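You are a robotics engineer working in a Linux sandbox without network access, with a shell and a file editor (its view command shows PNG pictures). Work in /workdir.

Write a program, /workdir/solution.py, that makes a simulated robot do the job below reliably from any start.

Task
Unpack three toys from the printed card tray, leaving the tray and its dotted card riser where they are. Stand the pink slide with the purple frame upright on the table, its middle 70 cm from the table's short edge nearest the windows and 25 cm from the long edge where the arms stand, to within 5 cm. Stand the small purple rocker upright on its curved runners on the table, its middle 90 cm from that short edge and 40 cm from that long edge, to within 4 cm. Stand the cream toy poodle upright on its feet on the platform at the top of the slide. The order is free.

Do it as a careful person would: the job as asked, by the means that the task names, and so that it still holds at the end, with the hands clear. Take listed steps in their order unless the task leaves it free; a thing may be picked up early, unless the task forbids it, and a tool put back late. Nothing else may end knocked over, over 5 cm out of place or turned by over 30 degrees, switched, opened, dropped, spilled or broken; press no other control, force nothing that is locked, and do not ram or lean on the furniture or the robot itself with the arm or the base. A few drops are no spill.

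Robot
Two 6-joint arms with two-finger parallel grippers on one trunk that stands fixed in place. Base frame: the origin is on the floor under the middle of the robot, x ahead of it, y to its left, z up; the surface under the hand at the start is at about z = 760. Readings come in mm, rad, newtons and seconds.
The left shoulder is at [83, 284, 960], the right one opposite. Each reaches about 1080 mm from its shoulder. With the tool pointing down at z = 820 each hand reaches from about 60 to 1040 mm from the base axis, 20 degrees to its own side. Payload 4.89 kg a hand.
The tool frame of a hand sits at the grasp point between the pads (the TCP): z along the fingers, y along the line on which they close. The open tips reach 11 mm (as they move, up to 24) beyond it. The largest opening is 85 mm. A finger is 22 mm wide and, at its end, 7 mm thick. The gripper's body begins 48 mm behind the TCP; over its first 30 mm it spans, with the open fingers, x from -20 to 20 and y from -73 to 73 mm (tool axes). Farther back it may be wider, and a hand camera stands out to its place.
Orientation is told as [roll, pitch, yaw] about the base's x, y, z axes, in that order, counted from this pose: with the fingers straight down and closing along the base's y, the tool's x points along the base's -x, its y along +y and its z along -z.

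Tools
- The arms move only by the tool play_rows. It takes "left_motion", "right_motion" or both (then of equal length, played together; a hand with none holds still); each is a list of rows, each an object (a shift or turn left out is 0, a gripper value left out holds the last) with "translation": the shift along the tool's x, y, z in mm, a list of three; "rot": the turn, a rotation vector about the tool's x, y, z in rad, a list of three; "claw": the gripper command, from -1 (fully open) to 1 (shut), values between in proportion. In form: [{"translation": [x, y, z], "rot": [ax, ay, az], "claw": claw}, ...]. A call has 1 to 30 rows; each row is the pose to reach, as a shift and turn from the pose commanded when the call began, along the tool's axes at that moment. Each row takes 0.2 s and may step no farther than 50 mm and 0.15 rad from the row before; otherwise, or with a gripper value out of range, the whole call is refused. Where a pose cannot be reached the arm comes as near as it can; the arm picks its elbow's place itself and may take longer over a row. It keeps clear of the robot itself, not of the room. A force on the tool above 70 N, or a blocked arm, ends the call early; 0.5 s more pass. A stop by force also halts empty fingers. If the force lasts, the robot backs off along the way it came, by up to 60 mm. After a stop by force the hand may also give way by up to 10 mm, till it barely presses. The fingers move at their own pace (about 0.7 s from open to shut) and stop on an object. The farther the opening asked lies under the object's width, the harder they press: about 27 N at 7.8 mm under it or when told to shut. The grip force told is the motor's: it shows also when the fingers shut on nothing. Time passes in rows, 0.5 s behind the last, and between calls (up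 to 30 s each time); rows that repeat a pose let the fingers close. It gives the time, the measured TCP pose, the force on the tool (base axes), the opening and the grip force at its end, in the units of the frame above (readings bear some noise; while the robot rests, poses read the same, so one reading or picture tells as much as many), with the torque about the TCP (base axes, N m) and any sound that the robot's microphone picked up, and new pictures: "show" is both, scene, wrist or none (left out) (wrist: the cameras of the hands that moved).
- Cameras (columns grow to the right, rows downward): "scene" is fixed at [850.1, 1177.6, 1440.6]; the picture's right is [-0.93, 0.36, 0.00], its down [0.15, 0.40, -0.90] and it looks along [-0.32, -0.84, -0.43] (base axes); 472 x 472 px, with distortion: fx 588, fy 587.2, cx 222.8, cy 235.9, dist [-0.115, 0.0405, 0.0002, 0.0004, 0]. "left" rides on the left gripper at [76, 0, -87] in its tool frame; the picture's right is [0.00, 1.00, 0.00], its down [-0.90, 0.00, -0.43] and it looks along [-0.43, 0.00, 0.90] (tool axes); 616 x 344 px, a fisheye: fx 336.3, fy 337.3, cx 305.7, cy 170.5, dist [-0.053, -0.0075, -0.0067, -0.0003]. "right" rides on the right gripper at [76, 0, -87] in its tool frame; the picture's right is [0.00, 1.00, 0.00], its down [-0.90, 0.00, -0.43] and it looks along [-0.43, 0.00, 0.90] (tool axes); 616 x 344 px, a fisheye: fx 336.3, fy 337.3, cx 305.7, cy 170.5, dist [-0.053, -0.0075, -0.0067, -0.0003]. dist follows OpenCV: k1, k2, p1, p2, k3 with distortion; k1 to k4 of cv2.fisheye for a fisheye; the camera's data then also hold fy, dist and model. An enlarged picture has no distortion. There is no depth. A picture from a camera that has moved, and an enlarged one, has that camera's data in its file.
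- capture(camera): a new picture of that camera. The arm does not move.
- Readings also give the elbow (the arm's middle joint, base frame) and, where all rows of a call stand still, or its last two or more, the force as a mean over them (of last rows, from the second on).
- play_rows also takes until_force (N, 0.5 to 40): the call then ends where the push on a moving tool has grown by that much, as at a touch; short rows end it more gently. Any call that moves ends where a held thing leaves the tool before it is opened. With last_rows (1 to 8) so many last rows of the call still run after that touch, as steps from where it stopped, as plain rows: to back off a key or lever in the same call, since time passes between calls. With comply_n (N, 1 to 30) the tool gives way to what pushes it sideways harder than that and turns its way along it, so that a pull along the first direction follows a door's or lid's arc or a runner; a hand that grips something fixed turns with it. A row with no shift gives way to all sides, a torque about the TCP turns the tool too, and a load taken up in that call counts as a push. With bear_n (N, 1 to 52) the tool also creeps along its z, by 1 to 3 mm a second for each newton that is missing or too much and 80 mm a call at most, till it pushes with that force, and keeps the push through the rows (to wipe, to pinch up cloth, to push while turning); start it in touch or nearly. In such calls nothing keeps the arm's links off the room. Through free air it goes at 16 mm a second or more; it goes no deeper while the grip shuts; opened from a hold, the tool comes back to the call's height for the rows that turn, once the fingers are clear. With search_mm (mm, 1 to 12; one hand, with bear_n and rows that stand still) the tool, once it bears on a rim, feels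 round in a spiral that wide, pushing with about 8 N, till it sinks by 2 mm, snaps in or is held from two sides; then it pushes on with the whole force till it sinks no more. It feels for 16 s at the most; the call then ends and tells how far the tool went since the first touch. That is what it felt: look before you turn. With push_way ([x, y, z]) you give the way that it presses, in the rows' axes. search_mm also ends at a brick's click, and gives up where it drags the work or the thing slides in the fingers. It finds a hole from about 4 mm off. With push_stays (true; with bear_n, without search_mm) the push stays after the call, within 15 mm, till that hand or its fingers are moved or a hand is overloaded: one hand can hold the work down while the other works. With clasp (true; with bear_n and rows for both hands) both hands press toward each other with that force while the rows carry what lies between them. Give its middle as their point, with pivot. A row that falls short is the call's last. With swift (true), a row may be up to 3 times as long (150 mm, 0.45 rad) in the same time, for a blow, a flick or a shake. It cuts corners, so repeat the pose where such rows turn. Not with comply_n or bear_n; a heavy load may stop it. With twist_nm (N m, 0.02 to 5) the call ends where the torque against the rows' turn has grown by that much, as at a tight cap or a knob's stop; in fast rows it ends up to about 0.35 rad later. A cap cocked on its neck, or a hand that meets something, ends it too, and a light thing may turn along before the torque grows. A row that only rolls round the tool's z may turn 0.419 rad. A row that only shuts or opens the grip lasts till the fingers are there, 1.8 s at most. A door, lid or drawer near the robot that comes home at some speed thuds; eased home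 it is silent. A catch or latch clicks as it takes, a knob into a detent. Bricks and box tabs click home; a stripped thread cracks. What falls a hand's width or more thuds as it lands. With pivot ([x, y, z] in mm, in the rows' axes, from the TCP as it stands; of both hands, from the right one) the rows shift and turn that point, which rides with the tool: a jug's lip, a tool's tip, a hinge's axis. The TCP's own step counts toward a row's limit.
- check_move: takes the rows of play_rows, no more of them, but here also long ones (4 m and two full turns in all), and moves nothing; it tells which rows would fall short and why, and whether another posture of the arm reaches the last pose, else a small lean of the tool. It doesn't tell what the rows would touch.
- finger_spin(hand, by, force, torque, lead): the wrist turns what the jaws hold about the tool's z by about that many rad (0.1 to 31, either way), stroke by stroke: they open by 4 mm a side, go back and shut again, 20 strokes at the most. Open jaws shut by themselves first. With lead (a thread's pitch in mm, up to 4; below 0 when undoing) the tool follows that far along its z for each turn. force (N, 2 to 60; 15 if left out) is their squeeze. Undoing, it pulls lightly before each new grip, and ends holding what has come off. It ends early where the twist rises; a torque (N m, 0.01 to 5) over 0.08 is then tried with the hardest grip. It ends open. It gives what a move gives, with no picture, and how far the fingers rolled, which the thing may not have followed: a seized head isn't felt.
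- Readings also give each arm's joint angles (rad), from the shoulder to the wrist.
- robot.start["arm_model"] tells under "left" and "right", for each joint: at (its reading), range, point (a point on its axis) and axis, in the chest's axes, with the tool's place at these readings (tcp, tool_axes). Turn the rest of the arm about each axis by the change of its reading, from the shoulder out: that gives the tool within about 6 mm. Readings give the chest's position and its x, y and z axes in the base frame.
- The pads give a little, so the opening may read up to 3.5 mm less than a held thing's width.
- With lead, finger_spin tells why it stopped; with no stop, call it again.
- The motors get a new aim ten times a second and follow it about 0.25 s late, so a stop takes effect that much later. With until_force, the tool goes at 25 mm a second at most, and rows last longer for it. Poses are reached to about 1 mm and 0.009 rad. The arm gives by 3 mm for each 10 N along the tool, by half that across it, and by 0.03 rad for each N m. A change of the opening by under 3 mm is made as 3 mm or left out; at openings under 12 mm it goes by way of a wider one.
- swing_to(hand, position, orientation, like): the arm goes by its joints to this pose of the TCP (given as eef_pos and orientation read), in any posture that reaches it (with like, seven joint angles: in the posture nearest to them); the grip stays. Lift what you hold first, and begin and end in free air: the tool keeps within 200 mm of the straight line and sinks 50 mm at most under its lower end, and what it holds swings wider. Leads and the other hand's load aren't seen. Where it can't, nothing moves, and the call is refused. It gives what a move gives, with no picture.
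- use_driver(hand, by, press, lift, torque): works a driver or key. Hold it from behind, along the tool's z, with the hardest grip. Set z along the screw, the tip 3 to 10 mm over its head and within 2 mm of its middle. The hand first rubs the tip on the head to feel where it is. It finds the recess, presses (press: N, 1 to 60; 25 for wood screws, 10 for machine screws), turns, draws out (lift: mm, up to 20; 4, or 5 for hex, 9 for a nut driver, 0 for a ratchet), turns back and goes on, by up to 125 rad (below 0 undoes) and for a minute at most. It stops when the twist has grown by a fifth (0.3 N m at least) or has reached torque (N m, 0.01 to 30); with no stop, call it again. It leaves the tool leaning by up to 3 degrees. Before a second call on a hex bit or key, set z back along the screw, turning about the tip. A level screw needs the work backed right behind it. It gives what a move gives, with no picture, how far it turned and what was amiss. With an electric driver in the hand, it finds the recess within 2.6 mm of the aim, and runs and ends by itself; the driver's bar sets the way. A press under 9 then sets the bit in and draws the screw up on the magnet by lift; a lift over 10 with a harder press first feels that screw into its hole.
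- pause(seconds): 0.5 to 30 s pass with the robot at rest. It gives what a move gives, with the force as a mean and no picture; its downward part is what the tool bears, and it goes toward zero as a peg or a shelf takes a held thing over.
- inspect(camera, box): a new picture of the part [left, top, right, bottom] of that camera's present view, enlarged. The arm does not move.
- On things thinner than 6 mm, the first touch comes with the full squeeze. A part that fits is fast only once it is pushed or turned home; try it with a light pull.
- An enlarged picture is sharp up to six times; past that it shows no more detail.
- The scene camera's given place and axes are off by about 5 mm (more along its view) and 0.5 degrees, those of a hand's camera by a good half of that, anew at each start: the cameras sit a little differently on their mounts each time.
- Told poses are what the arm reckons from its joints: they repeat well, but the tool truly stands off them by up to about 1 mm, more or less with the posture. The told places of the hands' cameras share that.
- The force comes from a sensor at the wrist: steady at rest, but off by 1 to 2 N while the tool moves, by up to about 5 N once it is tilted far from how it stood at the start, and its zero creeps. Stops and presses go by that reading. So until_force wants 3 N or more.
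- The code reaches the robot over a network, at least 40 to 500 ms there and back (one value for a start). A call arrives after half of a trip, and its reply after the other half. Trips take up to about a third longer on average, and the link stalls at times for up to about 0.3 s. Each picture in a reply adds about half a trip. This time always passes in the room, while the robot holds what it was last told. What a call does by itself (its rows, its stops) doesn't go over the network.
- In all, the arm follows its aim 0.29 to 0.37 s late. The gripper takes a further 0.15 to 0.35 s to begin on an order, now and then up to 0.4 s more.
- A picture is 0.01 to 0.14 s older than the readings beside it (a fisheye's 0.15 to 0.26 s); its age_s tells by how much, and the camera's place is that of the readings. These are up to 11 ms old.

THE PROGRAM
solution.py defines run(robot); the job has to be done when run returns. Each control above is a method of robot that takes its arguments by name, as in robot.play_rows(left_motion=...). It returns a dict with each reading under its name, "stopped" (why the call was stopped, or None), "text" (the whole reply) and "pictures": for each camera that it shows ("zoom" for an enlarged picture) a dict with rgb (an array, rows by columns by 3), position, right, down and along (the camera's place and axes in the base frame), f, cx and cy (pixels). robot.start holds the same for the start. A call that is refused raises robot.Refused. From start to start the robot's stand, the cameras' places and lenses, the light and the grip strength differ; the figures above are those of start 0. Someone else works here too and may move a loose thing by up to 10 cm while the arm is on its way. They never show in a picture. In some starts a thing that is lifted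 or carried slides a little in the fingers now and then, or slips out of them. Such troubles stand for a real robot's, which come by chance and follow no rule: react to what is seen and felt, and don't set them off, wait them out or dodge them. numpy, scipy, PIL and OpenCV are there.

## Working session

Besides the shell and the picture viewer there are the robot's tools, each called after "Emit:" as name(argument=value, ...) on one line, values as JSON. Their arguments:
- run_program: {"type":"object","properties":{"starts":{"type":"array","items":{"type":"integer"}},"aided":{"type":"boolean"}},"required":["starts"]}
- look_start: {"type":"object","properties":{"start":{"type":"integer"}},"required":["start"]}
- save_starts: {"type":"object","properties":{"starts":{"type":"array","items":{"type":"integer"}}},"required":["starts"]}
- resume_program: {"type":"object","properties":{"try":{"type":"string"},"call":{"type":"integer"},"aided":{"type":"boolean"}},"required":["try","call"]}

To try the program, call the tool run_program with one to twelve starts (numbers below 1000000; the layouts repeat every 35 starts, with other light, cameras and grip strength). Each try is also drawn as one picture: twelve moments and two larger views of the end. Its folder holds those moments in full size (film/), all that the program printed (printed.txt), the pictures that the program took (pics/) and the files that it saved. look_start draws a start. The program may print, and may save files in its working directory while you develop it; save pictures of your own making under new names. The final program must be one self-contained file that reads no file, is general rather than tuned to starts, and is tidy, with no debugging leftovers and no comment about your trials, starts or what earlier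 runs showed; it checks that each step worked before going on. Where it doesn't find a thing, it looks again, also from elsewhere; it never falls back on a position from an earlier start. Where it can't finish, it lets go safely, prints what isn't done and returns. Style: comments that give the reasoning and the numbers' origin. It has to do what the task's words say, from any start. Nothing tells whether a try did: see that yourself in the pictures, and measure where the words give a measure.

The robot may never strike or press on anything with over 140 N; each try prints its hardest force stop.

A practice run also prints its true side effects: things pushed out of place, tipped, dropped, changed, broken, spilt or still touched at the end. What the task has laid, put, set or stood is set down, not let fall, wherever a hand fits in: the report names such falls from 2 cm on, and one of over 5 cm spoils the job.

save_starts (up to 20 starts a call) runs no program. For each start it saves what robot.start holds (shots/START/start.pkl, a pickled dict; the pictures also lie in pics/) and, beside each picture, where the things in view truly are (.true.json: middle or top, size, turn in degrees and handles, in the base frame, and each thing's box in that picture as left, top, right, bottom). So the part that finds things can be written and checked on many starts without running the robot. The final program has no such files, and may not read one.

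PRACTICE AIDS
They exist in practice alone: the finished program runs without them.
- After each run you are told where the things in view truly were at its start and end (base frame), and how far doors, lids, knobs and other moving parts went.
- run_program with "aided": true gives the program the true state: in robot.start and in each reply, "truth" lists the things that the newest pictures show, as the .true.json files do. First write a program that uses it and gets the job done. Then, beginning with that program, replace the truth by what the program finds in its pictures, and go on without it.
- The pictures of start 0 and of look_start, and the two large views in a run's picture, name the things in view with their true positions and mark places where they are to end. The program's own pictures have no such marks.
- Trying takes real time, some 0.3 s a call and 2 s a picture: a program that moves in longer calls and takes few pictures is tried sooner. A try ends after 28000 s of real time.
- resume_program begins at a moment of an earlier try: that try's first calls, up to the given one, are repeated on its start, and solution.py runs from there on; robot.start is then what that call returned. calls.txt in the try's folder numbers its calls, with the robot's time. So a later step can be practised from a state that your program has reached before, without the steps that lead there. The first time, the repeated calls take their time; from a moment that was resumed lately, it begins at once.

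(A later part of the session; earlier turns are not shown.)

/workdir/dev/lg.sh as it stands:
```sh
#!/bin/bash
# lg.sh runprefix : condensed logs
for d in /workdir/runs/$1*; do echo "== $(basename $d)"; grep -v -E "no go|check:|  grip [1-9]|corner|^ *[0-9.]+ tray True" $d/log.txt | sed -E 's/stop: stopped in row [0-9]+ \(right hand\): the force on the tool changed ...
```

Emit:
run_program(starts=[100,101,102])

```text
start 100: the program ran to its end; ended at 607 s after 288 calls; force stops 0; side effects: none; picture: runs/022_start100/film.png
truly, at the start (base frame, mm): toy rocker middle [310.0, 120.0, 809.0], turned 72.0 degrees; marble table centre top [730.0, 110.0, 760.0], turned 90.0 degrees; toy slide middle [438.0, 148.0, 794.0], turned 72.0 degrees; marble table window end top [650.0, -430.0, 760.0], turned 90.0 degrees; toy poodle middle [328.0, 186.0, 811.0], turned -80.0 degrees; slide platform top [440.0, 211.0, 794.0], turned 72.0 degrees; tray side flap middle [500.0, 500.0, 792.0], turned to 41.0 degrees (shut 0.0, open 85.0); cut plastic tie middle [479.0, 374.0, 765.0], turned 90.0 degrees; cut plastic tie middle [473.0, 409.0, 765.0], turned 90.0 degrees; cut plastic tie middle [493.0, 440.0, 765.0], turned 90.0 degrees; cut plastic tie middle [468.0, 347.0, 765.0], turned 90.0 degrees; tray corner tab middle [364.0, 524.0, 817.0], turned to 30.0 degrees (shut 0.0, open 85.0); cut plastic tie middle [399.0, 420.0, 765.0], turned 90.0 degrees; tray front tab middle [623.0, 452.0, 774.0], turned to 38.0 degrees (shut 0.0, open 85.0); printed card tray middle [427.0, 253.0, 808.0], turned 72.0 degrees; tray front flap middle [563.0, 219.0, 771.0], turned to 14.0 degrees (shut 0.0, open 85.0)
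truly, at the end (base frame, mm): toy rocker middle [699.0, 4.0, 783.0], turned 15.0 degrees; marble table centre top [730.0, 110.0, 760.0], turned 90.0 degrees; toy slide middle [547.0, -199.0, 829.0], turned 45.0 degrees; marble table window end top [650.0, -430.0, 760.0], turned 90.0 degrees; toy poodle middle [590.0, -157.0, 865.0], turned -136.0 degrees; slide platform top [590.0, -156.0, 847.0], turned 45.0 degrees; blue dress doll head middle [673.0, -400.0, 774.0], turned to 0.9 degrees (shut 0.0, open 50.0); blue dress doll left arm middle [709.0, -384.0, 769.0], turned to -18.9 degrees (shut 0.0, open 170.0); blue dress doll left hair lock middle [693.0, -386.0, 762.0], turned to 0.0 degrees (shut 0.0, open 80.0); blue dress doll left hair lock end middle [713.0, -380.0, 763.0], turned to -0.0 degrees (shut 0.0, open 130.0); blue dress doll left leg middle [747.0, -392.0, 784.0], turned to 37.0 degrees (shut 0.0, open 90.0); blue dress doll middle [710.0, -400.0, 773.0], turned 90.0 degrees; blue dress doll right leg middle [746.0, -408.0, 785.0], turned to 39.0 degrees (shut 0.0, open 90.0); blue dress doll right arm middle [709.0, -416.0, 769.0], turned to -18.7 degrees (shut 0.0, open 170.0); blue dress doll right hair lock middle [693.0, -420.0, 762.0], turned to -0.0 degrees (shut 0.0, open 80.0); blue dress doll right hair lock end middle [715.0, -434.0, 763.0], turned to 0.0 degrees (shut 0.0, open 130.0)
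truly, parts that move: tray side flap turns from 0 (shut) to 85 (open) degrees: 41 at the start, 41 to 41.1 on the way, 41.1 at the end; tray corner tab turns from 0 (shut) to 85 (open) degrees: 30 at the start, 30 to 30 on the way, 30 at the end; tray front tab turns from 0 (shut) to 85 (open) degrees: 38 at the start, 38 to 38 on the way, 38 at the end; tray front flap turns from 0 (shut) to 85 (open) degrees: 14 at the start, 14 to 14 on the way, 14 at the end; blue dress doll right hair lock end turns from 0 (shut) to 130 (open) degrees: 0 at the start, 0 to 0 on the way, 0 at the end; blue dress doll head turns from 0 (shut) to 50 (open) degrees: 0.9 at the start, 0.9 to 0.9 on the way, 0.9 at the end; blue dress doll right arm turns from 0 (shut) to 170 (open) degrees: -18.7 at the start, -18.7 to -18.7 on the way, -18.7 at the end; blue dress doll right leg turns from 0 (shut) to 90 (open) degrees: 39 at the start, 39 to 39 on the way, 39 at the end
All three toys stand where they should.

start 101: the program ran to its end; ended at 691 s after 327 calls; force stops 0; side effects: none; picture: runs/022_start101/film.png
truly, at the start (base frame, mm): toy rocker middle [360.0, 120.0, 809.0], turned 72.0 degrees; marble table centre top [780.0, 110.0, 760.0], turned 90.0 degrees; toy slide middle [488.0, 148.0, 794.0], turned 72.0 degrees; marble table window end top [700.0, -430.0, 760.0], turned 90.0 degrees; toy poodle middle [378.0, 186.0, 811.0], turned -80.0 degrees; slide platform top [490.0, 211.0, 794.0], turned 72.0 degrees; tray side flap middle [550.0, 500.0, 792.0], turned to 41.0 degrees (shut 0.0, open 85.0); cut plastic tie middle [529.0, 374.0, 765.0], turned 90.0 degrees; cut plastic tie middle [523.0, 409.0, 765.0], turned 90.0 degrees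; cut plastic tie middle [518.0, 347.0, 765.0], turned 90.0 degrees; cut plastic tie middle [543.0, 440.0, 765.0], turned 90.0 degrees; cut plastic tie middle [611.0, 371.0, 765.0], turned 90.0 degrees; tray corner tab middle [414.0, 524.0, 817.0], turned to 30.0 degrees (shut 0.0, open 85.0); cut plastic tie middle [449.0, 420.0, 765.0], turned 90.0 degrees; tray front tab middle [673.0, 452.0, 774.0], turned to 38.0 degrees (shut 0.0, open 85.0); printed card tray middle [477.0, 253.0, 808.0], turned 72.0 degrees
truly, at the end (base frame, mm): toy rocker middle [747.0, 2.0, 783.0], turned 30.0 degrees; marble table centre top [780.0, 110.0, 760.0], turned 90.0 degrees; toy slide middle [595.0, -200.0, 829.0], turned 45.0 degrees; marble table window end top [700.0, -430.0, 760.0], turned 90.0 degrees; toy poodle middle [638.0, -157.0, 865.0], turned -125.0 degrees; slide platform top [638.0, -157.0, 847.0], turned 45.0 degrees; blue dress doll head middle [723.0, -400.0, 774.0], turned to 0.9 degrees (shut 0.0, open 50.0); blue dress doll left arm middle [759.0, -384.0, 769.0], turned to -18.9 degrees (shut 0.0, open 170.0); blue dress doll left hair lock middle [743.0, -386.0, 762.0], turned to 0.0 degrees (shut 0.0, open 80.0); blue dress doll left hair lock end middle [763.0, -380.0, 763.0], turned to -0.0 degrees (shut 0.0, open 130.0); blue dress doll left leg middle [797.0, -392.0, 784.0], turned to 37.0 degrees (shut 0.0, open 90.0); blue dress doll middle [760.0, -400.0, 773.0], turned 90.0 degrees; blue dress doll right leg middle [796.0, -408.0, 785.0], turned to 39.0 degrees (shut 0.0, open 90.0); blue dress doll right arm middle [759.0, -416.0, 769.0], turned to -18.7 degrees (shut 0.0, open 170.0); blue dress doll right hair lock middle [743.0, -420.0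, 762.0], turned to -0.0 degrees (shut 0.0, open 80.0); blue dress doll right hair lock end middle [765.0, -434.0, 763.0], turned to 0.0 degrees (shut 0.0, open 130.0)
truly, parts that move: tray side flap turns from 0 (shut) to 85 (open) degrees: 41 at the start, 41 to 41.1 on the way, 41.1 at the end; tray corner tab turns from 0 (shut) to 85 (open) degrees: 30 at the start, 30 to 30 on the way, 30 at the end; tray front tab turns from 0 (shut) to 85 (open) degrees: 38 at the start, 38 to 38 on the way, 38 at the end; blue dress doll head turns from 0 (shut) to 50 (open) degrees: 0.9 at the start, 0.9 to 0.9 on the way, 0.9 at the end; blue dress doll left arm turns from 0 (shut) to 170 (open) degrees: -18.9 at the start, -18.9 to -18.9 on the way, -18.9 at the end; blue dress doll left hair lock turns from 0 (shut) to 80 (open) degrees: 0 at the start, 0 to 0 on the way, 0 at the end; blue dress doll left hair lock end turns from 0 (shut) to 130 (open) degrees: -0 at the start, -0 to -0 on the way, -0 at the end; blue dress doll left leg turns from 0 (shut) to 90 (open) degrees: 37 at the start, 37 to 37 on the way, 37 at the end
All three toys stand where they should.

start 102: the program ran to its end; ended at 583 s after 289 calls; force stops 0; side effects: none; picture: runs/022_start102/film.png
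truly, at the start (base frame, mm): toy rocker middle [310.0, 120.0, 809.0], turned 72.0 degrees; marble table centre top [730.0, 110.0, 760.0], turned 90.0 degrees; toy slide middle [438.0, 148.0, 794.0], turned 72.0 degrees; marble table window end top [650.0, -430.0, 760.0], turned 90.0 degrees; toy poodle middle [328.0, 187.0, 811.0], turned -80.0 degrees; slide platform top [440.0, 211.0, 794.0], turned 72.0 degrees; tray front tab middle [623.0, 452.0, 774.0], turned to 38.0 degrees (shut 0.0, open 85.0); tray side flap middle [500.0, 501.0, 792.0], turned to 41.0 degrees (shut 0.0, open 85.0); cut plastic tie middle [479.0, 375.0, 765.0], turned 90.0 degrees; cut plastic tie middle [493.0, 440.0, 765.0], turned 90.0 degrees; cut plastic tie middle [473.0, 410.0, 765.0], turned 90.0 degrees; cut plastic tie middle [468.0, 347.0, 765.0], turned 90.0 degrees; tray front flap middle [563.0, 219.0, 771.0], turned to 14.0 degrees (shut 0.0, open 85.0); cut plastic tie middle [399.0, 420.0, 765.0], turned 90.0 degrees; tray corner tab middle [364.0, 524.0, 817.0], turned to 30.0 degrees (shut 0.0, open 85.0); printed card tray middle [426.0, 253.0, 808.0], turned 72.0 degrees
truly, at the end (base frame, mm): toy rocker middle [695.0, -3.0, 783.0], turned 31.0 degrees; marble table centre top [730.0, 110.0, 760.0], turned 90.0 degrees; toy slide middle [545.0, -203.0, 829.0], turned -45.0 degrees; marble table window end top [650.0, -430.0, 760.0], turned 90.0 degrees; toy poodle middle [588.0, -247.0, 865.0], turned -44.0 degrees; slide platform top [588.0, -246.0, 847.0], turned -45.0 degrees; blue dress doll head middle [673.0, -400.0, 774.0], turned to 0.9 degrees (shut 0.0, open 50.0); blue dress doll left arm middle [709.0, -384.0, 769.0], turned to -18.9 degrees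 (shut 0.0, open 170.0); blue dress doll left hair lock middle [693.0, -386.0, 762.0], turned to 0.0 degrees (shut 0.0, open 80.0); blue dress doll middle [710.0, -400.0, 773.0], turned 90.0 degrees; blue dress doll left leg middle [747.0, -392.0, 784.0], turned to 37.0 degrees (shut 0.0, open 90.0); blue dress doll left hair lock end middle [713.0, -380.0, 763.0], turned to -0.0 degrees (shut 0.0, open 130.0); blue dress doll right leg middle [747.0, -408.0, 785.0], turned to 39.0 degrees (shut 0.0, open 90.0); blue dress doll right arm middle [709.0, -416.0, 769.0], turned to -18.7 degrees (shut 0.0, open 170.0); blue dress doll right hair lock middle [693.0, -420.0, 762.0], turned to -0.0 degrees (shut 0.0, open 80.0); blue dress doll right hair lock end middle [715.0, -433.0, 763.0], turned to 0.0 degrees (shut 0.0, open 130.0)
truly, parts that move: tray front tab turns from 0 (shut) to 85 (open) degrees: 38 at the start, 38 to 38 on the way, 38 at the end; tray side flap turns from 0 (shut) to 85 (open) degrees: 41 at the start, 41 to 41.1 on the way, 41.1 at the end; tray front flap turns from 0 (shut) to 85 (open) degrees: 14 at the start, 14 to 14 on the way, 14 at the end; tray corner tab turns from 0 (shut) to 85 (open) degrees: 30 at the start, 30 to 30 on the way, 30 at the end; blue dress doll head turns from 0 (shut) to 50 (open) degrees: 0.9 at the start, 0.9 to 0.9 on the way, 0.9 at the end; blue dress doll right hair lock end turns from 0 (shut) to 130 (open) degrees: 0 at the start, 0 to 0 on the way, 0 at the end; blue dress doll right arm turns from 0 (shut) to 170 (open) degrees: -18.7 at the start, -18.7 to -18.7 on the way, -18.7 at the end; blue dress doll right leg turns from 0 (shut) to 90 (open) degrees: 39 at the start, 39 to 39 on the way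, 39 at the end
All three toys stand where they should.
```

```bash
cd /workdir; dev/lg.sh 022 110 | grep -E "==|PICK|SET|CHANGED|replan|stop:|NONE|NO MOVE" | sed -E 's/ z \[.*\] c/ c/' 
```

```text
== 022_start100
 115.3 PICK slide site 0 w65.0 y [10. 0. 0.] c0.0 True
 144.7 SET slide True [ 548 -197 829] y45 t0
 215.2 PICK rocker site 0 w25.3 y [ 0. 0. 10.] c0.0 True
 231.9 SET rocker True [656 13 779] y80 t89
 286.7 PICK rocker site 1 w42.4 y [10. 0. 0.] c0.7 True
 304.1 SET rocker True [697 3 784] y15 t0
 376.1 PICK poodle site 0 w46.0 y [10. 0. 0.] c0.4 True
 388.0 replan [ 697 -267 779] y40 t0
 405.5 SET poodle True [ 697 -267 780] y40 t0
 448.7 PICK poodle site 0 w46.0 y [10. 0. 0.] c0.4 True
 466.3 SET poodle True [ 590 -156 866] y44 t0
== 022_start101
 120.1 PICK slide site 0 w65.0 y [10. 0. 0.] c0.0 True
 150.3 SET slide True [ 595 -199 830] y45 t0
 222.2 PICK rocker site 0 w25.3 y [ 0. 0. 10.] c0.0 True
 239.7 SET rocker True [704 11 778] y60 t89
 287.9 confirm @20 rocker c0.75 NONE
 287.9 PICK rocker site 1 w42.4 y [10. 0. 0.] c0.7 False
 394.3 PICK rocker site 1 w42.4 y [10. 0. 0.] c0.7 False
 437.6 PICK rocker site 1 w42.4 y [10. 0. 0.] c0.7 True
 455.5 SET rocker True [745 1 784] y30 t0
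 533.8 PICK poodle site 0 w46.0 y [10. 0. 0.] c0.4 True
 558.2 SET poodle True [ 638 -157 866] y44 t0
== 022_start102
 115.7 PICK slide site 0 w65.0 y [10. 0. 0.] c0.0 True
 121.1 replan [ 535 -233 792] y20 t89
 132.8 in_hand @9 CHANGED w 60.0 [ 538 -243 848] y20 t90
 132.8 replan [ 535 -233 792] y20 t89
 145.8 SET slide True [ 535 -232 795] y20 t90
 188.8 PICK slide site 0 w65.0 y [10. 0. 0.] c0.0 True
 211.2 SET slide True [ 546 -204 830] y-45 t0
 280.6 PICK rocker site 0 w25.3 y [ 0. 0. 10.] c0.0 True
 297.4 SET rocker True [655 8 779] y60 t89
 349.3 PICK rocker site 1 w42.4 y [10. 0. 0.] c0.7 True
 367.0 SET rocker True [695 -4 782] y30 t0
 431.4 PICK poodle site 0 w46.0 y [10. 0. 0.] c0.4 True
 455.8 SET poodle True [ 588 -246 866] y135 t0
```

```bash
cd /workdir && wc -l src/*.py && cat build.sh
```

```text
  116 src/p1.py
  124 src/p2.py
  148 src/p25.py
  221 src/p3.py
   65 src/p4.py
  202 src/p5.py
  248 src/p6.py
  142 src/p7.py
  320 src/p8.py
 1586 total
#!/bin/bash
# build.sh [dev [extra files]]
cd /workdir; cat $(ls src/p*.py | LC_ALL=C sort) > solution.py
if [ "$1" = dev ]; then shift; cat dev/hooks.py "$@" >> solution.py; fi
python3 -c "import solution" && wc -l solution.py
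```

```bash
cd /workdir && cat src/p1*.py src/p2_*.py 2>/dev/null || (ls src)
```

```text
"""Unpack the slide, the rocker and the poodle from the card tray and stand them in their places.

The right arm does the whole job with its hand camera.  It finds the table's corner, the tray and
the riser, then takes each toy in turn through the same loop:

  look   fit a model of the toy to its colours in three close views, whatever way up it lies;
  plan   choose a hold that leaves the hand room both where the toy is and where it is to stand,
         by way of a rest on the open table if no single hold serves both;
  move   look again just before gripping, watch the toy in the fingers, lower it till it is felt
         to stand, and let go.

A toy counts as done only when it is seen in place with the hand clear, so one that someone has
moved, or that has slipped, simply goes through the loop again.
"""
import functools
import itertools
from collections import Counter, namedtuple

import cv2
import numpy as np
from scipy.optimize import least_squares
from scipy.spatial.distance import cdist
from scipy.spatial.transform import Rotation

# Units are mm, rad and N.  A pose is a pair (origin, 3x3 matrix whose columns are the axes).
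TABLE_Z = 760.0                    # from the robot's description
X, Y, UP = np.eye(3)
NO_BALLS = np.zeros((0, 4))


# ---------------------------------------------------------------- geometry

def unit(v):
    v = np.asarray(v, float)
    return v / np.maximum(np.linalg.norm(v, axis=-1, keepdims=True), 1e-9)


def cross(a, b):
    """For two single vectors; np.cross takes twenty times as long."""
    return np.array([a[1] * b[2] - a[2] * b[1], a[2] * b[0] - a[0] * b[2], a[0] * b[1] - a[1] * b[0]], float)


def turn(rotvec):
    return Rotation.from_rotvec(rotvec).as_matrix()


def rotvec(R):
    return Rotation.from_matrix(R).as_rotvec()


def angle(a, b):
    """Degrees between two directions."""
    return np.degrees(np.arccos(np.clip(unit(a) @ unit(b), -1, 1)))


def yawed(degrees):
    return turn(UP * np.radians(degrees))


def align(a, b):
    """The least rotation that takes direction a to direction b."""
    axis = cross(a, b)
    if np.linalg.norm(axis) < 1e-6:
        axis = cross(a, [0.8, 0.6, 0.01])
    return turn(unit(axis) * np.radians(angle(a, b)))


def compose(a, b):
    return a[0] + a[1] @ b[0], a[1] @ b[1]


def inverse(a):
    return -a[1].T @ a[0], a[1].T


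def placed(pose, points):
    return points @ pose[1].T + pose[0]


def shifted(pose, by):
    return pose[0] + by, pose[1]


def tool_pose(reading, hand):
    """Orientation is told from the pose with the fingers down and the tool's x along -x."""
    R = Rotation.from_euler('xyz', reading[hand + '_orientation']).as_matrix() @ np.diag([-1., 1, -1])
    return np.array(reading[hand + '_eef_pos'], float), R


# ---------------------------------------------------------------- cameras

class View:
    """A picture of the hand camera with the tool pose and the opening at which it was taken."""

    def __init__(self, picture, tool, width, mount):
        self.picture, self.tool, self.width = picture, tool, width
        self.eye, self.axes = compose(tool, mount)

    def project(self, points):
        """Pixels of points in the base frame; what the lens cannot see lands far outside."""
        p, c = (points - self.eye) @ self.axes, self.picture
        r = np.maximum(np.hypot(p[:, 0], p[:, 1]), 1e-9)
        off_axis = np.arctan2(r, p[:, 2])
        if c.get('model') == 'fisheye':
            d = off_axis * np.polyval([*c['dist'][::-1], 1], off_axis ** 2)
        else:
            d = np.tan(np.minimum(off_axis, 1.55))
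        d = np.where(off_axis > (1.15 if c.get('model') == 'fisheye' else 1.5), 1e2, d)
        return p[:, :2] * (d / r)[:, None] * [c['f'], c.get('fy', c['f'])] + [c['cx'], c['cy']]

    def colours(self, points):
        """The colours that the picture shows at a grid of points, and where it shows any."""
        px = self.project(points.reshape(-1, 3)).astype(np.float32).reshape(*points.shape[:2], 2)
        rgb = self.picture['rgb']
        inside = np.all((px > 1) & (px < np.array(rgb.shape[1::-1]) - 2), axis=2)
        return cv2.remap(rgb, px, None, cv2.INTER_LINEAR).astype(np.float32), inside
p1.py
p2.py
p25.py
p3.py
p4.py
p5.py
p6.py
p7.py
p8.py
```

```bash
cd /workdir && cat src/p2.py src/p25.py
```

```text
# ---------------------------------------------------------------- shapes
# Every thing is a union of balls (x, y, z, radius), which serves both to compare it with a
# picture and to keep the gripper off it.  The sizes were measured in rectified close-ups.
# A toy's origin is under its middle when it stands upright, with z up.

def rod(points, radius, step):
    """Balls along a polyline."""
    points = np.array(points, float)
    way = np.r_[0, np.cumsum(np.linalg.norm(np.diff(points, axis=0), axis=1))]
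    at = np.linspace(0, way[-1], int(way[-1] / step) + 2)
    return np.array([[*(np.interp(s, way, c) for c in points.T), radius] for s in at])


def sheet(edge_a, edge_b, radius, step):
    """Balls over the surface between two polylines of equally many points."""
    a, b = np.array(edge_a, float), np.array(edge_b, float)
    n = int(np.linalg.norm(a - b, axis=1).max() / step) + 2
    return np.vstack([rod(a + (b - a) * t, radius, step) for t in np.linspace(0, 1, n)])


def both_sides(*parts):
    balls = np.vstack(parts)
    return np.vstack([balls, balls * [1, -1, 1, 1]])


def slide_shape():
    """x runs from the chute's foot to the ladder; two pierced plates carry the platform."""
    outline = [(33, 3.5), (33, 20), (30.2, 40), (26.5, 60), (25.3, 75), (27.5, 100), (28, 115),
               (27, 124), (22, 131), (11, 134.5)]
    plate = sheet([(64.5 - w, 28, z) for w, z in outline], [(64.5 + w, 28, z) for w, z in outline], 3.5, 5.5)
    rims = []
    for z, radius in ((104, 18.5), (33.5, 21)):
        plate = plate[np.hypot(plate[:, 0] - 64.5, plate[:, 2] - z) > radius]
        rims.append(rod([(64.5 + radius * np.cos(a), 28, z + radius * np.sin(a))
                         for a in np.linspace(0, 2 * np.pi, 17)], 3.5, 5.5))
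    rungs = [rod([(x, 2, z), (x, 22, z)], 3, 5) for x0, z in ((92, 22), (88, 44), (85, 65)) for x in (x0, x0 - 6)]
    rail = [(33, 94.5), (21, 92.5), (11, 87.5), (0, 80), (-20, 61), (-41, 44), (-61, 28), (-82, 17), (-98, 13)]
    bed = [(33, 87), (21, 85.5), (11, 79), (0, 71), (-20, 53.5), (-41, 37), (-61, 22), (-82, 9.5), (-98, 3)]
    chute_side = sheet([(x, 20.5, z) for x, z in rail], [(x, 20.5, z) for x, z in bed], 2.5, 5.5)
    chute = sheet([(x, 3, z + 1) for x, z in bed], [(x, 15, z + 1) for x, z in bed], 3.5, 7)
    platform = sheet([(37, 3, 83), (82, 3, 83)], [(37, 21, 83), (82, 21, 83)], 4, 7)
    return {'purple': both_sides(plate, *rims, *rungs), 'pink': both_sides(chute_side, chute, platform)}


def rocker_shape():
    """x runs from the handlebar to the backrest; the runners are arcs of 53 mm radius."""
    runner = [(53 * np.sin(a), 15.3, 55.2 - 53 * np.cos(a)) for a in np.linspace(-0.74, 0.74, 9)]
    bars = [runner, [(-20, 15.3, 23.5), (19, 15.3, 23.5)], [(-16, 0, 26), (-18.5, 0, 41), (-18.5, 14, 41)]]
    struts = [[(x0, 15.3, 23), (x1, 15.3, z)] for x0, x1, z in ((-13, -19.5, 7), (0, 0, 3), (13, 19.5, 7))]
    slats = [[(x, 1.5, 25), (x, 14, 25)] for x in (-16, -7, 2, 11)]
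    backrest = sheet([(18, 1.5, 26), (18, 1.5, 42)], [(18, 13, 26), (18, 13, 42)], 1.9, 3.5)
    return {'purple': both_sides(*(rod(b, 2.2, 3) for b in bars), *(rod(s, 1.7, 3) for s in struts),
                                 *(rod(s, 2, 3) for s in slats), backrest, [(0, 15.3, 14, 2.5)])}


def poodle_shape():
    """x runs from the tail to the nose."""
    trunk = [(3.8, 0, 19.4, 7.3), (-4.2, 0, 19.7, 10.2), (-11, 0, 20.8, 8.1), (9.7, 0, 29.1, 8.7),
             (7.1, 0, 32.6, 6), (19.5, 0, 27, 3.7), (-19.3, 0, 27.3, 3.9)]
    legs = [rod([(x, 4.2, 13), (x, 5.8, 6)], 2.8, 3) for x in (4.7, -12.2)]
    feet = [(x, 5.8, 3.7, 3.7) for x in (4.6, -12.4)]
    ears = rod([(4.5, 7.5, 22), (6.5, 8.3, 30)], 3, 4)
    return {'fleece': np.vstack([trunk, both_sides(*legs, feet, ears)])}


def tray_shape():
    """The green of the print: lawn round a sandpit, a tree's crown, and grass up both ends.
    x runs along the tray, y from the low front flap to the back wall, z = 0 is the table."""
    lawn = sheet([(-203, -131, 2), (223, -131, 2)], [(-203, 12, 2), (223, 12, 2)], 6, 10)
    lawn = lawn[np.hypot((lawn[:, 0] - 155) / 70, (lawn[:, 1] + 50) / 32) > 1]
    crown = sheet([(-8, 74, 2), (106, 74, 2)], [(20, 130, 2), (80, 130, 2)], 6, 10)
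    wall = sheet([(-210, -125, 6), (-210, 12, 6)], [(-227, -102, 70), (-218, 40, 80)], 6, 10)
    flap = sheet([(233, -110, 6), (233, 12, 6)], [(281, -125, 56), (281, 12, 56)], 6, 10)
    return {'green': np.vstack([lawn, crown, wall, flap])}


def tray_walls():
    """The back wall, the side wall that leans out, and the hinged flaps in front and at the end."""
    return np.vstack([sheet([(-212, 137, 3), (232, 137, 3)], [(-212, 137, 95), (232, 137, 95)], 2, 4),
                      sheet([(-210, -137, 3), (-210, 137, 3)], [(-231, -107, 76), (-212, 137, 95)], 2, 4),
                      sheet([(-212, -138, 3), (255, -138, 3)], [(-220, -144, 19), (255, -144, 19)], 2, 4),
                      sheet([(230, -135, 3), (230, 145, 3)], [(290, -135, 70), (290, 145, 95)], 2, 4)])


def slab(half_x, half_y, top):
    """Balls that make a flat top in a relief."""
    return sheet([(4 - half_x, 4 - half_y, top - 4), (half_x - 4, 4 - half_y, top - 4)],
                 [(4 - half_x, half_y - 4, top - 4), (half_x - 4, half_y - 4, top - 4)], 4, 5)


def gripper_boxes(width):
    """The gripper as boxes (middle, half sizes) in the tool frame, at an opening."""
    tip, w = fingertip(width), width / 2
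    pair = [((-11, w, tip - 6), (11, w + 7, tip)),                 # the thin end of a finger
            ((-11, w, tip - 38), (11, w + 13, tip - 6)),           # the rest of the pad
            ((-14, w, tip - 52), (14, w + 33, tip - 36)),          # knuckle
            ((-20, min(w, 30), -60), (20, max(w + 31, 60), tip - 46))]    # links
    boxes = pair + [((a[0], -b[1], a[2]), (b[0], -a[1], b[2])) for a, b in pair]
    boxes += [((-20, -66, -100), (20, 66, -48)),                   # palm
              ((-38, -40, -190), (38, 40, -78)),                   # body and flange
              ((38, -22, -118), (97, 22, -78)),                    # camera on its bracket
              ((-57, -21, -122), (-33, 21, -80))]                  # plug box opposite
    low, high = np.array(boxes, float).transpose(1, 0, 2)
    return (low + high) / 2, (high - low) / 2


def fingertip(width):
    """The fingers swing on links: their tips stand 11 mm beyond the TCP when open, 24 when shut."""
    return np.interp(width, [0, 30, 50, 65, 85], [24, 24, 22, 19, 11])


CORNERS = np.array(list(itertools.product((-1, 1), repeat=3)))


@functools.lru_cache
def gripper_points(width):
    """Points over the gripper's surface, close enough that no wall of the relief fits between."""
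    points = []
    for middle, half in zip(*gripper_boxes(width)):
        grid = np.stack(np.meshgrid(*(np.linspace(-1, 1, int(h / 3.5) + 2) for h in half)), axis=-1).reshape(-1, 3)
        points.append(middle + half * grid[np.abs(grid).max(axis=1) == 1])
    return np.vstack(points)


class Thing:
    """A shape in its colours, the most telling colour first.  thinnest: its finest detail;
    parted: the widest gap by which something may part its colour in a picture."""

    def __init__(self, name, parts, thinnest, parted=4):
        self.name, self.parts, self.thinnest, self.parted = name, parts, thinnest, parted
        self.colour = next(iter(parts))
        self.balls = np.vstack(list(parts.values()))
        centres, radii = self.balls[:, :3], self.balls[:, 3:]
        self.middle = ((centres - radii).min(axis=0) + (centres + radii).max(axis=0)) / 2
        self.radius = (np.linalg.norm(centres - self.middle, axis=1) + radii[:, 0]).max()
        self.blob = parts[self.colour][:, :3].mean(axis=0)         # where a picture's blob has its middle
        self.spread = self.radius + np.linalg.norm(self.blob - self.middle)

    def at(self, pose):
        return moved(pose, self.balls)


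def moved(pose, balls):
    return np.c_[placed(pose, balls[:, :3]), balls[:, 3]]


# Where a toy can be pinched: the point between the pads, the line on which they close, the width
# there, the opening to come with, how far past the point the tips may go (best first), the
# directions the fingers best point in, and a cost for how little the hold is to be trusted.
Site = namedtuple('Site', 'point closing width opening depths best cost', defaults=[(), (), 0])
Grasp = namedtuple('Grasp', 'cost tool site')                      # tool: its pose in the toy's frame
SIDES = (-1, 1)


def kind(site):
    """Holds that close along about the same line over about the same width fail alike."""
    return *np.abs(np.round(2 * site.closing)), round(site.width / 8)


class Toy(Thing):
    """Each stable way to lie is told as the toy's direction that then points down.  stages: those
    from which one move leads to the goal, then those from which it takes two.  One grip can tip a
    toy by about 100 degrees at most, for the camera on one side of the hand and the plug box on
    the other must stay off the table.  So a toy on one of its backs is first leant by 42 degrees,
    past the angle at which it tips, and let roll onto its side (leans, if they are not those).
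    sway: the degrees by which it may swing between the pads till its centre of mass hangs under them."""

    def __init__(self, name, parts, thinnest, sites, stages, backs, leans=(), sway=0):
        super().__init__(name, parts, thinnest)
        self.rests = unit([*itertools.chain(*stages), *backs])
        self.stages = [unit(stage) for stage in stages]
        self.leans = list(unit(leans or [unit(down) + np.tan(np.radians(42)) * s * Y for down in backs for s in SIDES]))
        self.sites, self.sway = sites, sway

    def grasps(self, pose):
        """The holds at the toy's sites and, for a small toy, those that suit the way it lies."""
        return self.at_sites + (self.pinches(tuple(np.round(-pose[1][2], 3))) if self.radius < 50 else [])

    def at_sites(self):
        found = []
        for site, degrees in itertools.product(self.sites, range(0, 360, 10)):
            z = turn(site.closing * np.radians(degrees)) @ unit(cross(site.closing, site.best[0]))
            off_best = min(angle(z, best) for best in site.best)
            for k, depth in enumerate(site.depths if off_best < 65 else ()):
                found += self.entering(site, site.point + z * depth, z, site.cost + 0.4 * k + off_best / 40)
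        return found

    @functools.lru_cache
    def pinches(self, down):
        """Level pinches from all round, with the pads' corners just over what the toy lies on.  One
        holds if the toy meets each pad's face, not its edge, and at points that are opposite to
        within 22 degrees, well inside the friction of rubber."""
        found, down, centres, radii = [], unit(down), self.balls[:, :3], self.balls[:, 3]
        floor = (centres @ down + radii).max()
        for yaw, tilt, aside, lift in itertools.product(range(0, 180, 10), (0, -16, 16, -31, 31, -45, 45), (0, -7, 7), (1.6, 5)):
            y = align(-UP, down) @ yawed(yaw) @ X
            z = turn(y * np.radians(tilt)) @ down
            x = cross(y, z)
            tip = self.middle + aside * x
            tip = tip + z * (floor - lift - 11 * abs(x @ down) - tip @ down) / (z @ down)
            p = (centres - tip) @ np.stack([x, y, z], axis=1)
            past_edge = np.hypot(np.maximum(np.abs(p[:, 0]) - 11, 0), np.maximum(p[:, 2], 0)) / radii
            reach = np.outer(SIDES, p[:, 1]) + radii * np.sqrt(np.maximum(1 - past_edge ** 2, 0)) - 99 * (past_edge >= 1)
            low, high = reach.max(axis=1)
            share = np.exp((reach - [[low], [high]]) / 0.7)        # the pads give, so near misses bear too
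            share /= share.sum(axis=1, keepdims=True)
            contacts, width = share @ p, low + high
            skew = np.degrees(np.arctan2(np.hypot(*(contacts[1] - contacts[0])[::2]), width))
            inside = min(11 - np.abs(contacts[:, 0]).max(), -contacts[:, 2].max(), 37 + contacts[:, 2].min())
            if skew < 22 and (share @ past_edge).max() < 0.35 and inside > -1 and 12 < width < 70:
                tip = tip + y * (high - low) / 2
                point = tip + contacts[:, 0].mean() * x + contacts[:, 2].mean() * z
                cost = 1 + skew / 15 + abs(tilt) / 60 + 3 * max(1 - inside / 6, 0) ** 2 + np.linalg.norm(point - self.middle) / 20
                found += self.entering(Site(point, y, width, width + 13), tip, z, cost)
        return found

    def entering(self, site, tip, z, cost):
        """The hold with the hand either way round, if the open fingers come in without touching the toy."""
        tools = [(tip - z * fingertip(site.width), np.stack([cross(y, z), y, z], axis=1)) for y in (site.closing, -site.closing)]
        return [Grasp(cost, tool, site) for tool in tools
                if all(self.gap(shifted(tool, -z * back), site.opening) > 1 for back in (0, 15, 30))]

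    def gap(self, tool, width):
        """The least distance between the toy and the gripper, whose pose is given in the toy's frame."""
        middles, halves = gripper_boxes(width)
        outside = np.abs(placed(inverse(tool), self.balls[:, :3])[:, None] - middles) - halves
        return (np.linalg.norm(np.maximum(outside, 0), axis=2) - self.balls[:, 3:]).min()

    def swept(self, grasp):
        """Balls, in the tool's frame, of all the room that the toy may take up in this grasp."""
        held = inverse(grasp.tool)
        balls, pivot = self.at(held), placed(held, grasp.site.point)
        swings = (turn(Y * np.radians(a)) for a in np.unique(np.linspace(-self.sway, self.sway, 7)))
        return np.vstack([moved((pivot - R @ pivot, R), balls) for R in swings])

    def resting(self, down, yaw, place):
        """The pose on the table with the middle over place."""
        R = yawed(yaw) @ align(down, -UP)
        origin = place - R @ self.middle
        origin[2] = TABLE_Z - (self.balls[:, :3] @ R[2] - self.balls[:, 3]).min()
        return origin, R


SLIDE = Toy('slide', slide_shape(), 3,
            stages=[[-UP, Y, -Y]], backs=[(1, 0, 0.05), (-0.65, 0, 0.76)],
            # Across the waist of one plate, under the chute: close to the centre of mass, and with
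            # the fingers 30 degrees off the plate's normal it serves both lying and standing.
            sites=[Site(np.array([64, 27.5 * s, 58]), X, 65, 82, (21,), [(0, -0.87 * s, -0.5)], 0) for s in SIDES]
            + [Site(np.array(point), Y, 63, 82, (12, 2), [-UP, UP, X, -X], cost)
               for point, cost in (((50, 0, 112), 1.5), ((50, 0, 70), 2), ((50, 0, 20), 2.5))],
            sway=55)
ROCKER = Toy('rocker', rocker_shape(), 1.5,
             stages=[[-UP, Y, -Y]], backs=[UP, (0.78, 0, 0.62), (-0.78, 0, 0.62)],
             # Seat against runners; handlebar against backrest; side against side.
             sites=[Site(np.array([0, 0, 13.3]), UP, 25.3, 40, (12, 7), [Y, -Y], 0),
                    Site(np.array([0, 0, 34.5]), X, 42.4, 60, (9, 4), [(0, 0.77 * s, -0.64) for s in SIDES], 0.3),
                    Site(np.array([0, 0, 19]), Y, 35, 52, (10, 3), [-UP, UP, X, -X], 0.5)])
POODLE = Toy('poodle', poodle_shape(), 3,
             # The low points of its hull: on a flank, on nose and forefeet, on tail and hind feet;
             # then on a cheek, and on its back.
             stages=[[-UP], [(-0.19, 0.98 * s, 0.1) for s in SIDES] + [(0.86, 0, -0.5), (-0.96, 0, -0.28)]],
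             backs=[(x, y * s, z) for x, y, z in ((0.42, 0.89, -0.18), (-0.25, 0.46, 0.85)) for s in SIDES] + [(-0.3, 0, 0.95)],
             leans=[(-0.15, 0.84 * s, 0.52) for s in SIDES],
             # Nose against tail is the one hold that fits between the slide's plates.
             sites=[Site(np.array([0, 0, 27]), X, 46, 62, (20, 16, 11), [-UP], 0)])
PLATFORM = np.array([60.5, 0, 87])                                 # the middle of its top, in the slide's frame
TRAY = Thing('tray', tray_shape(), 4, parted=110)                  # the slide lies across the lawn
RISER = Thing('riser', {'dotted': slab(67.5, 42.5, 32) + [0, 0, 4, 0]}, 4, parted=40)     # balls centred on its top
RISER_SEAT = np.array([-132.5, 84.2, 0])                           # its place when pushed into the tray's corner
```

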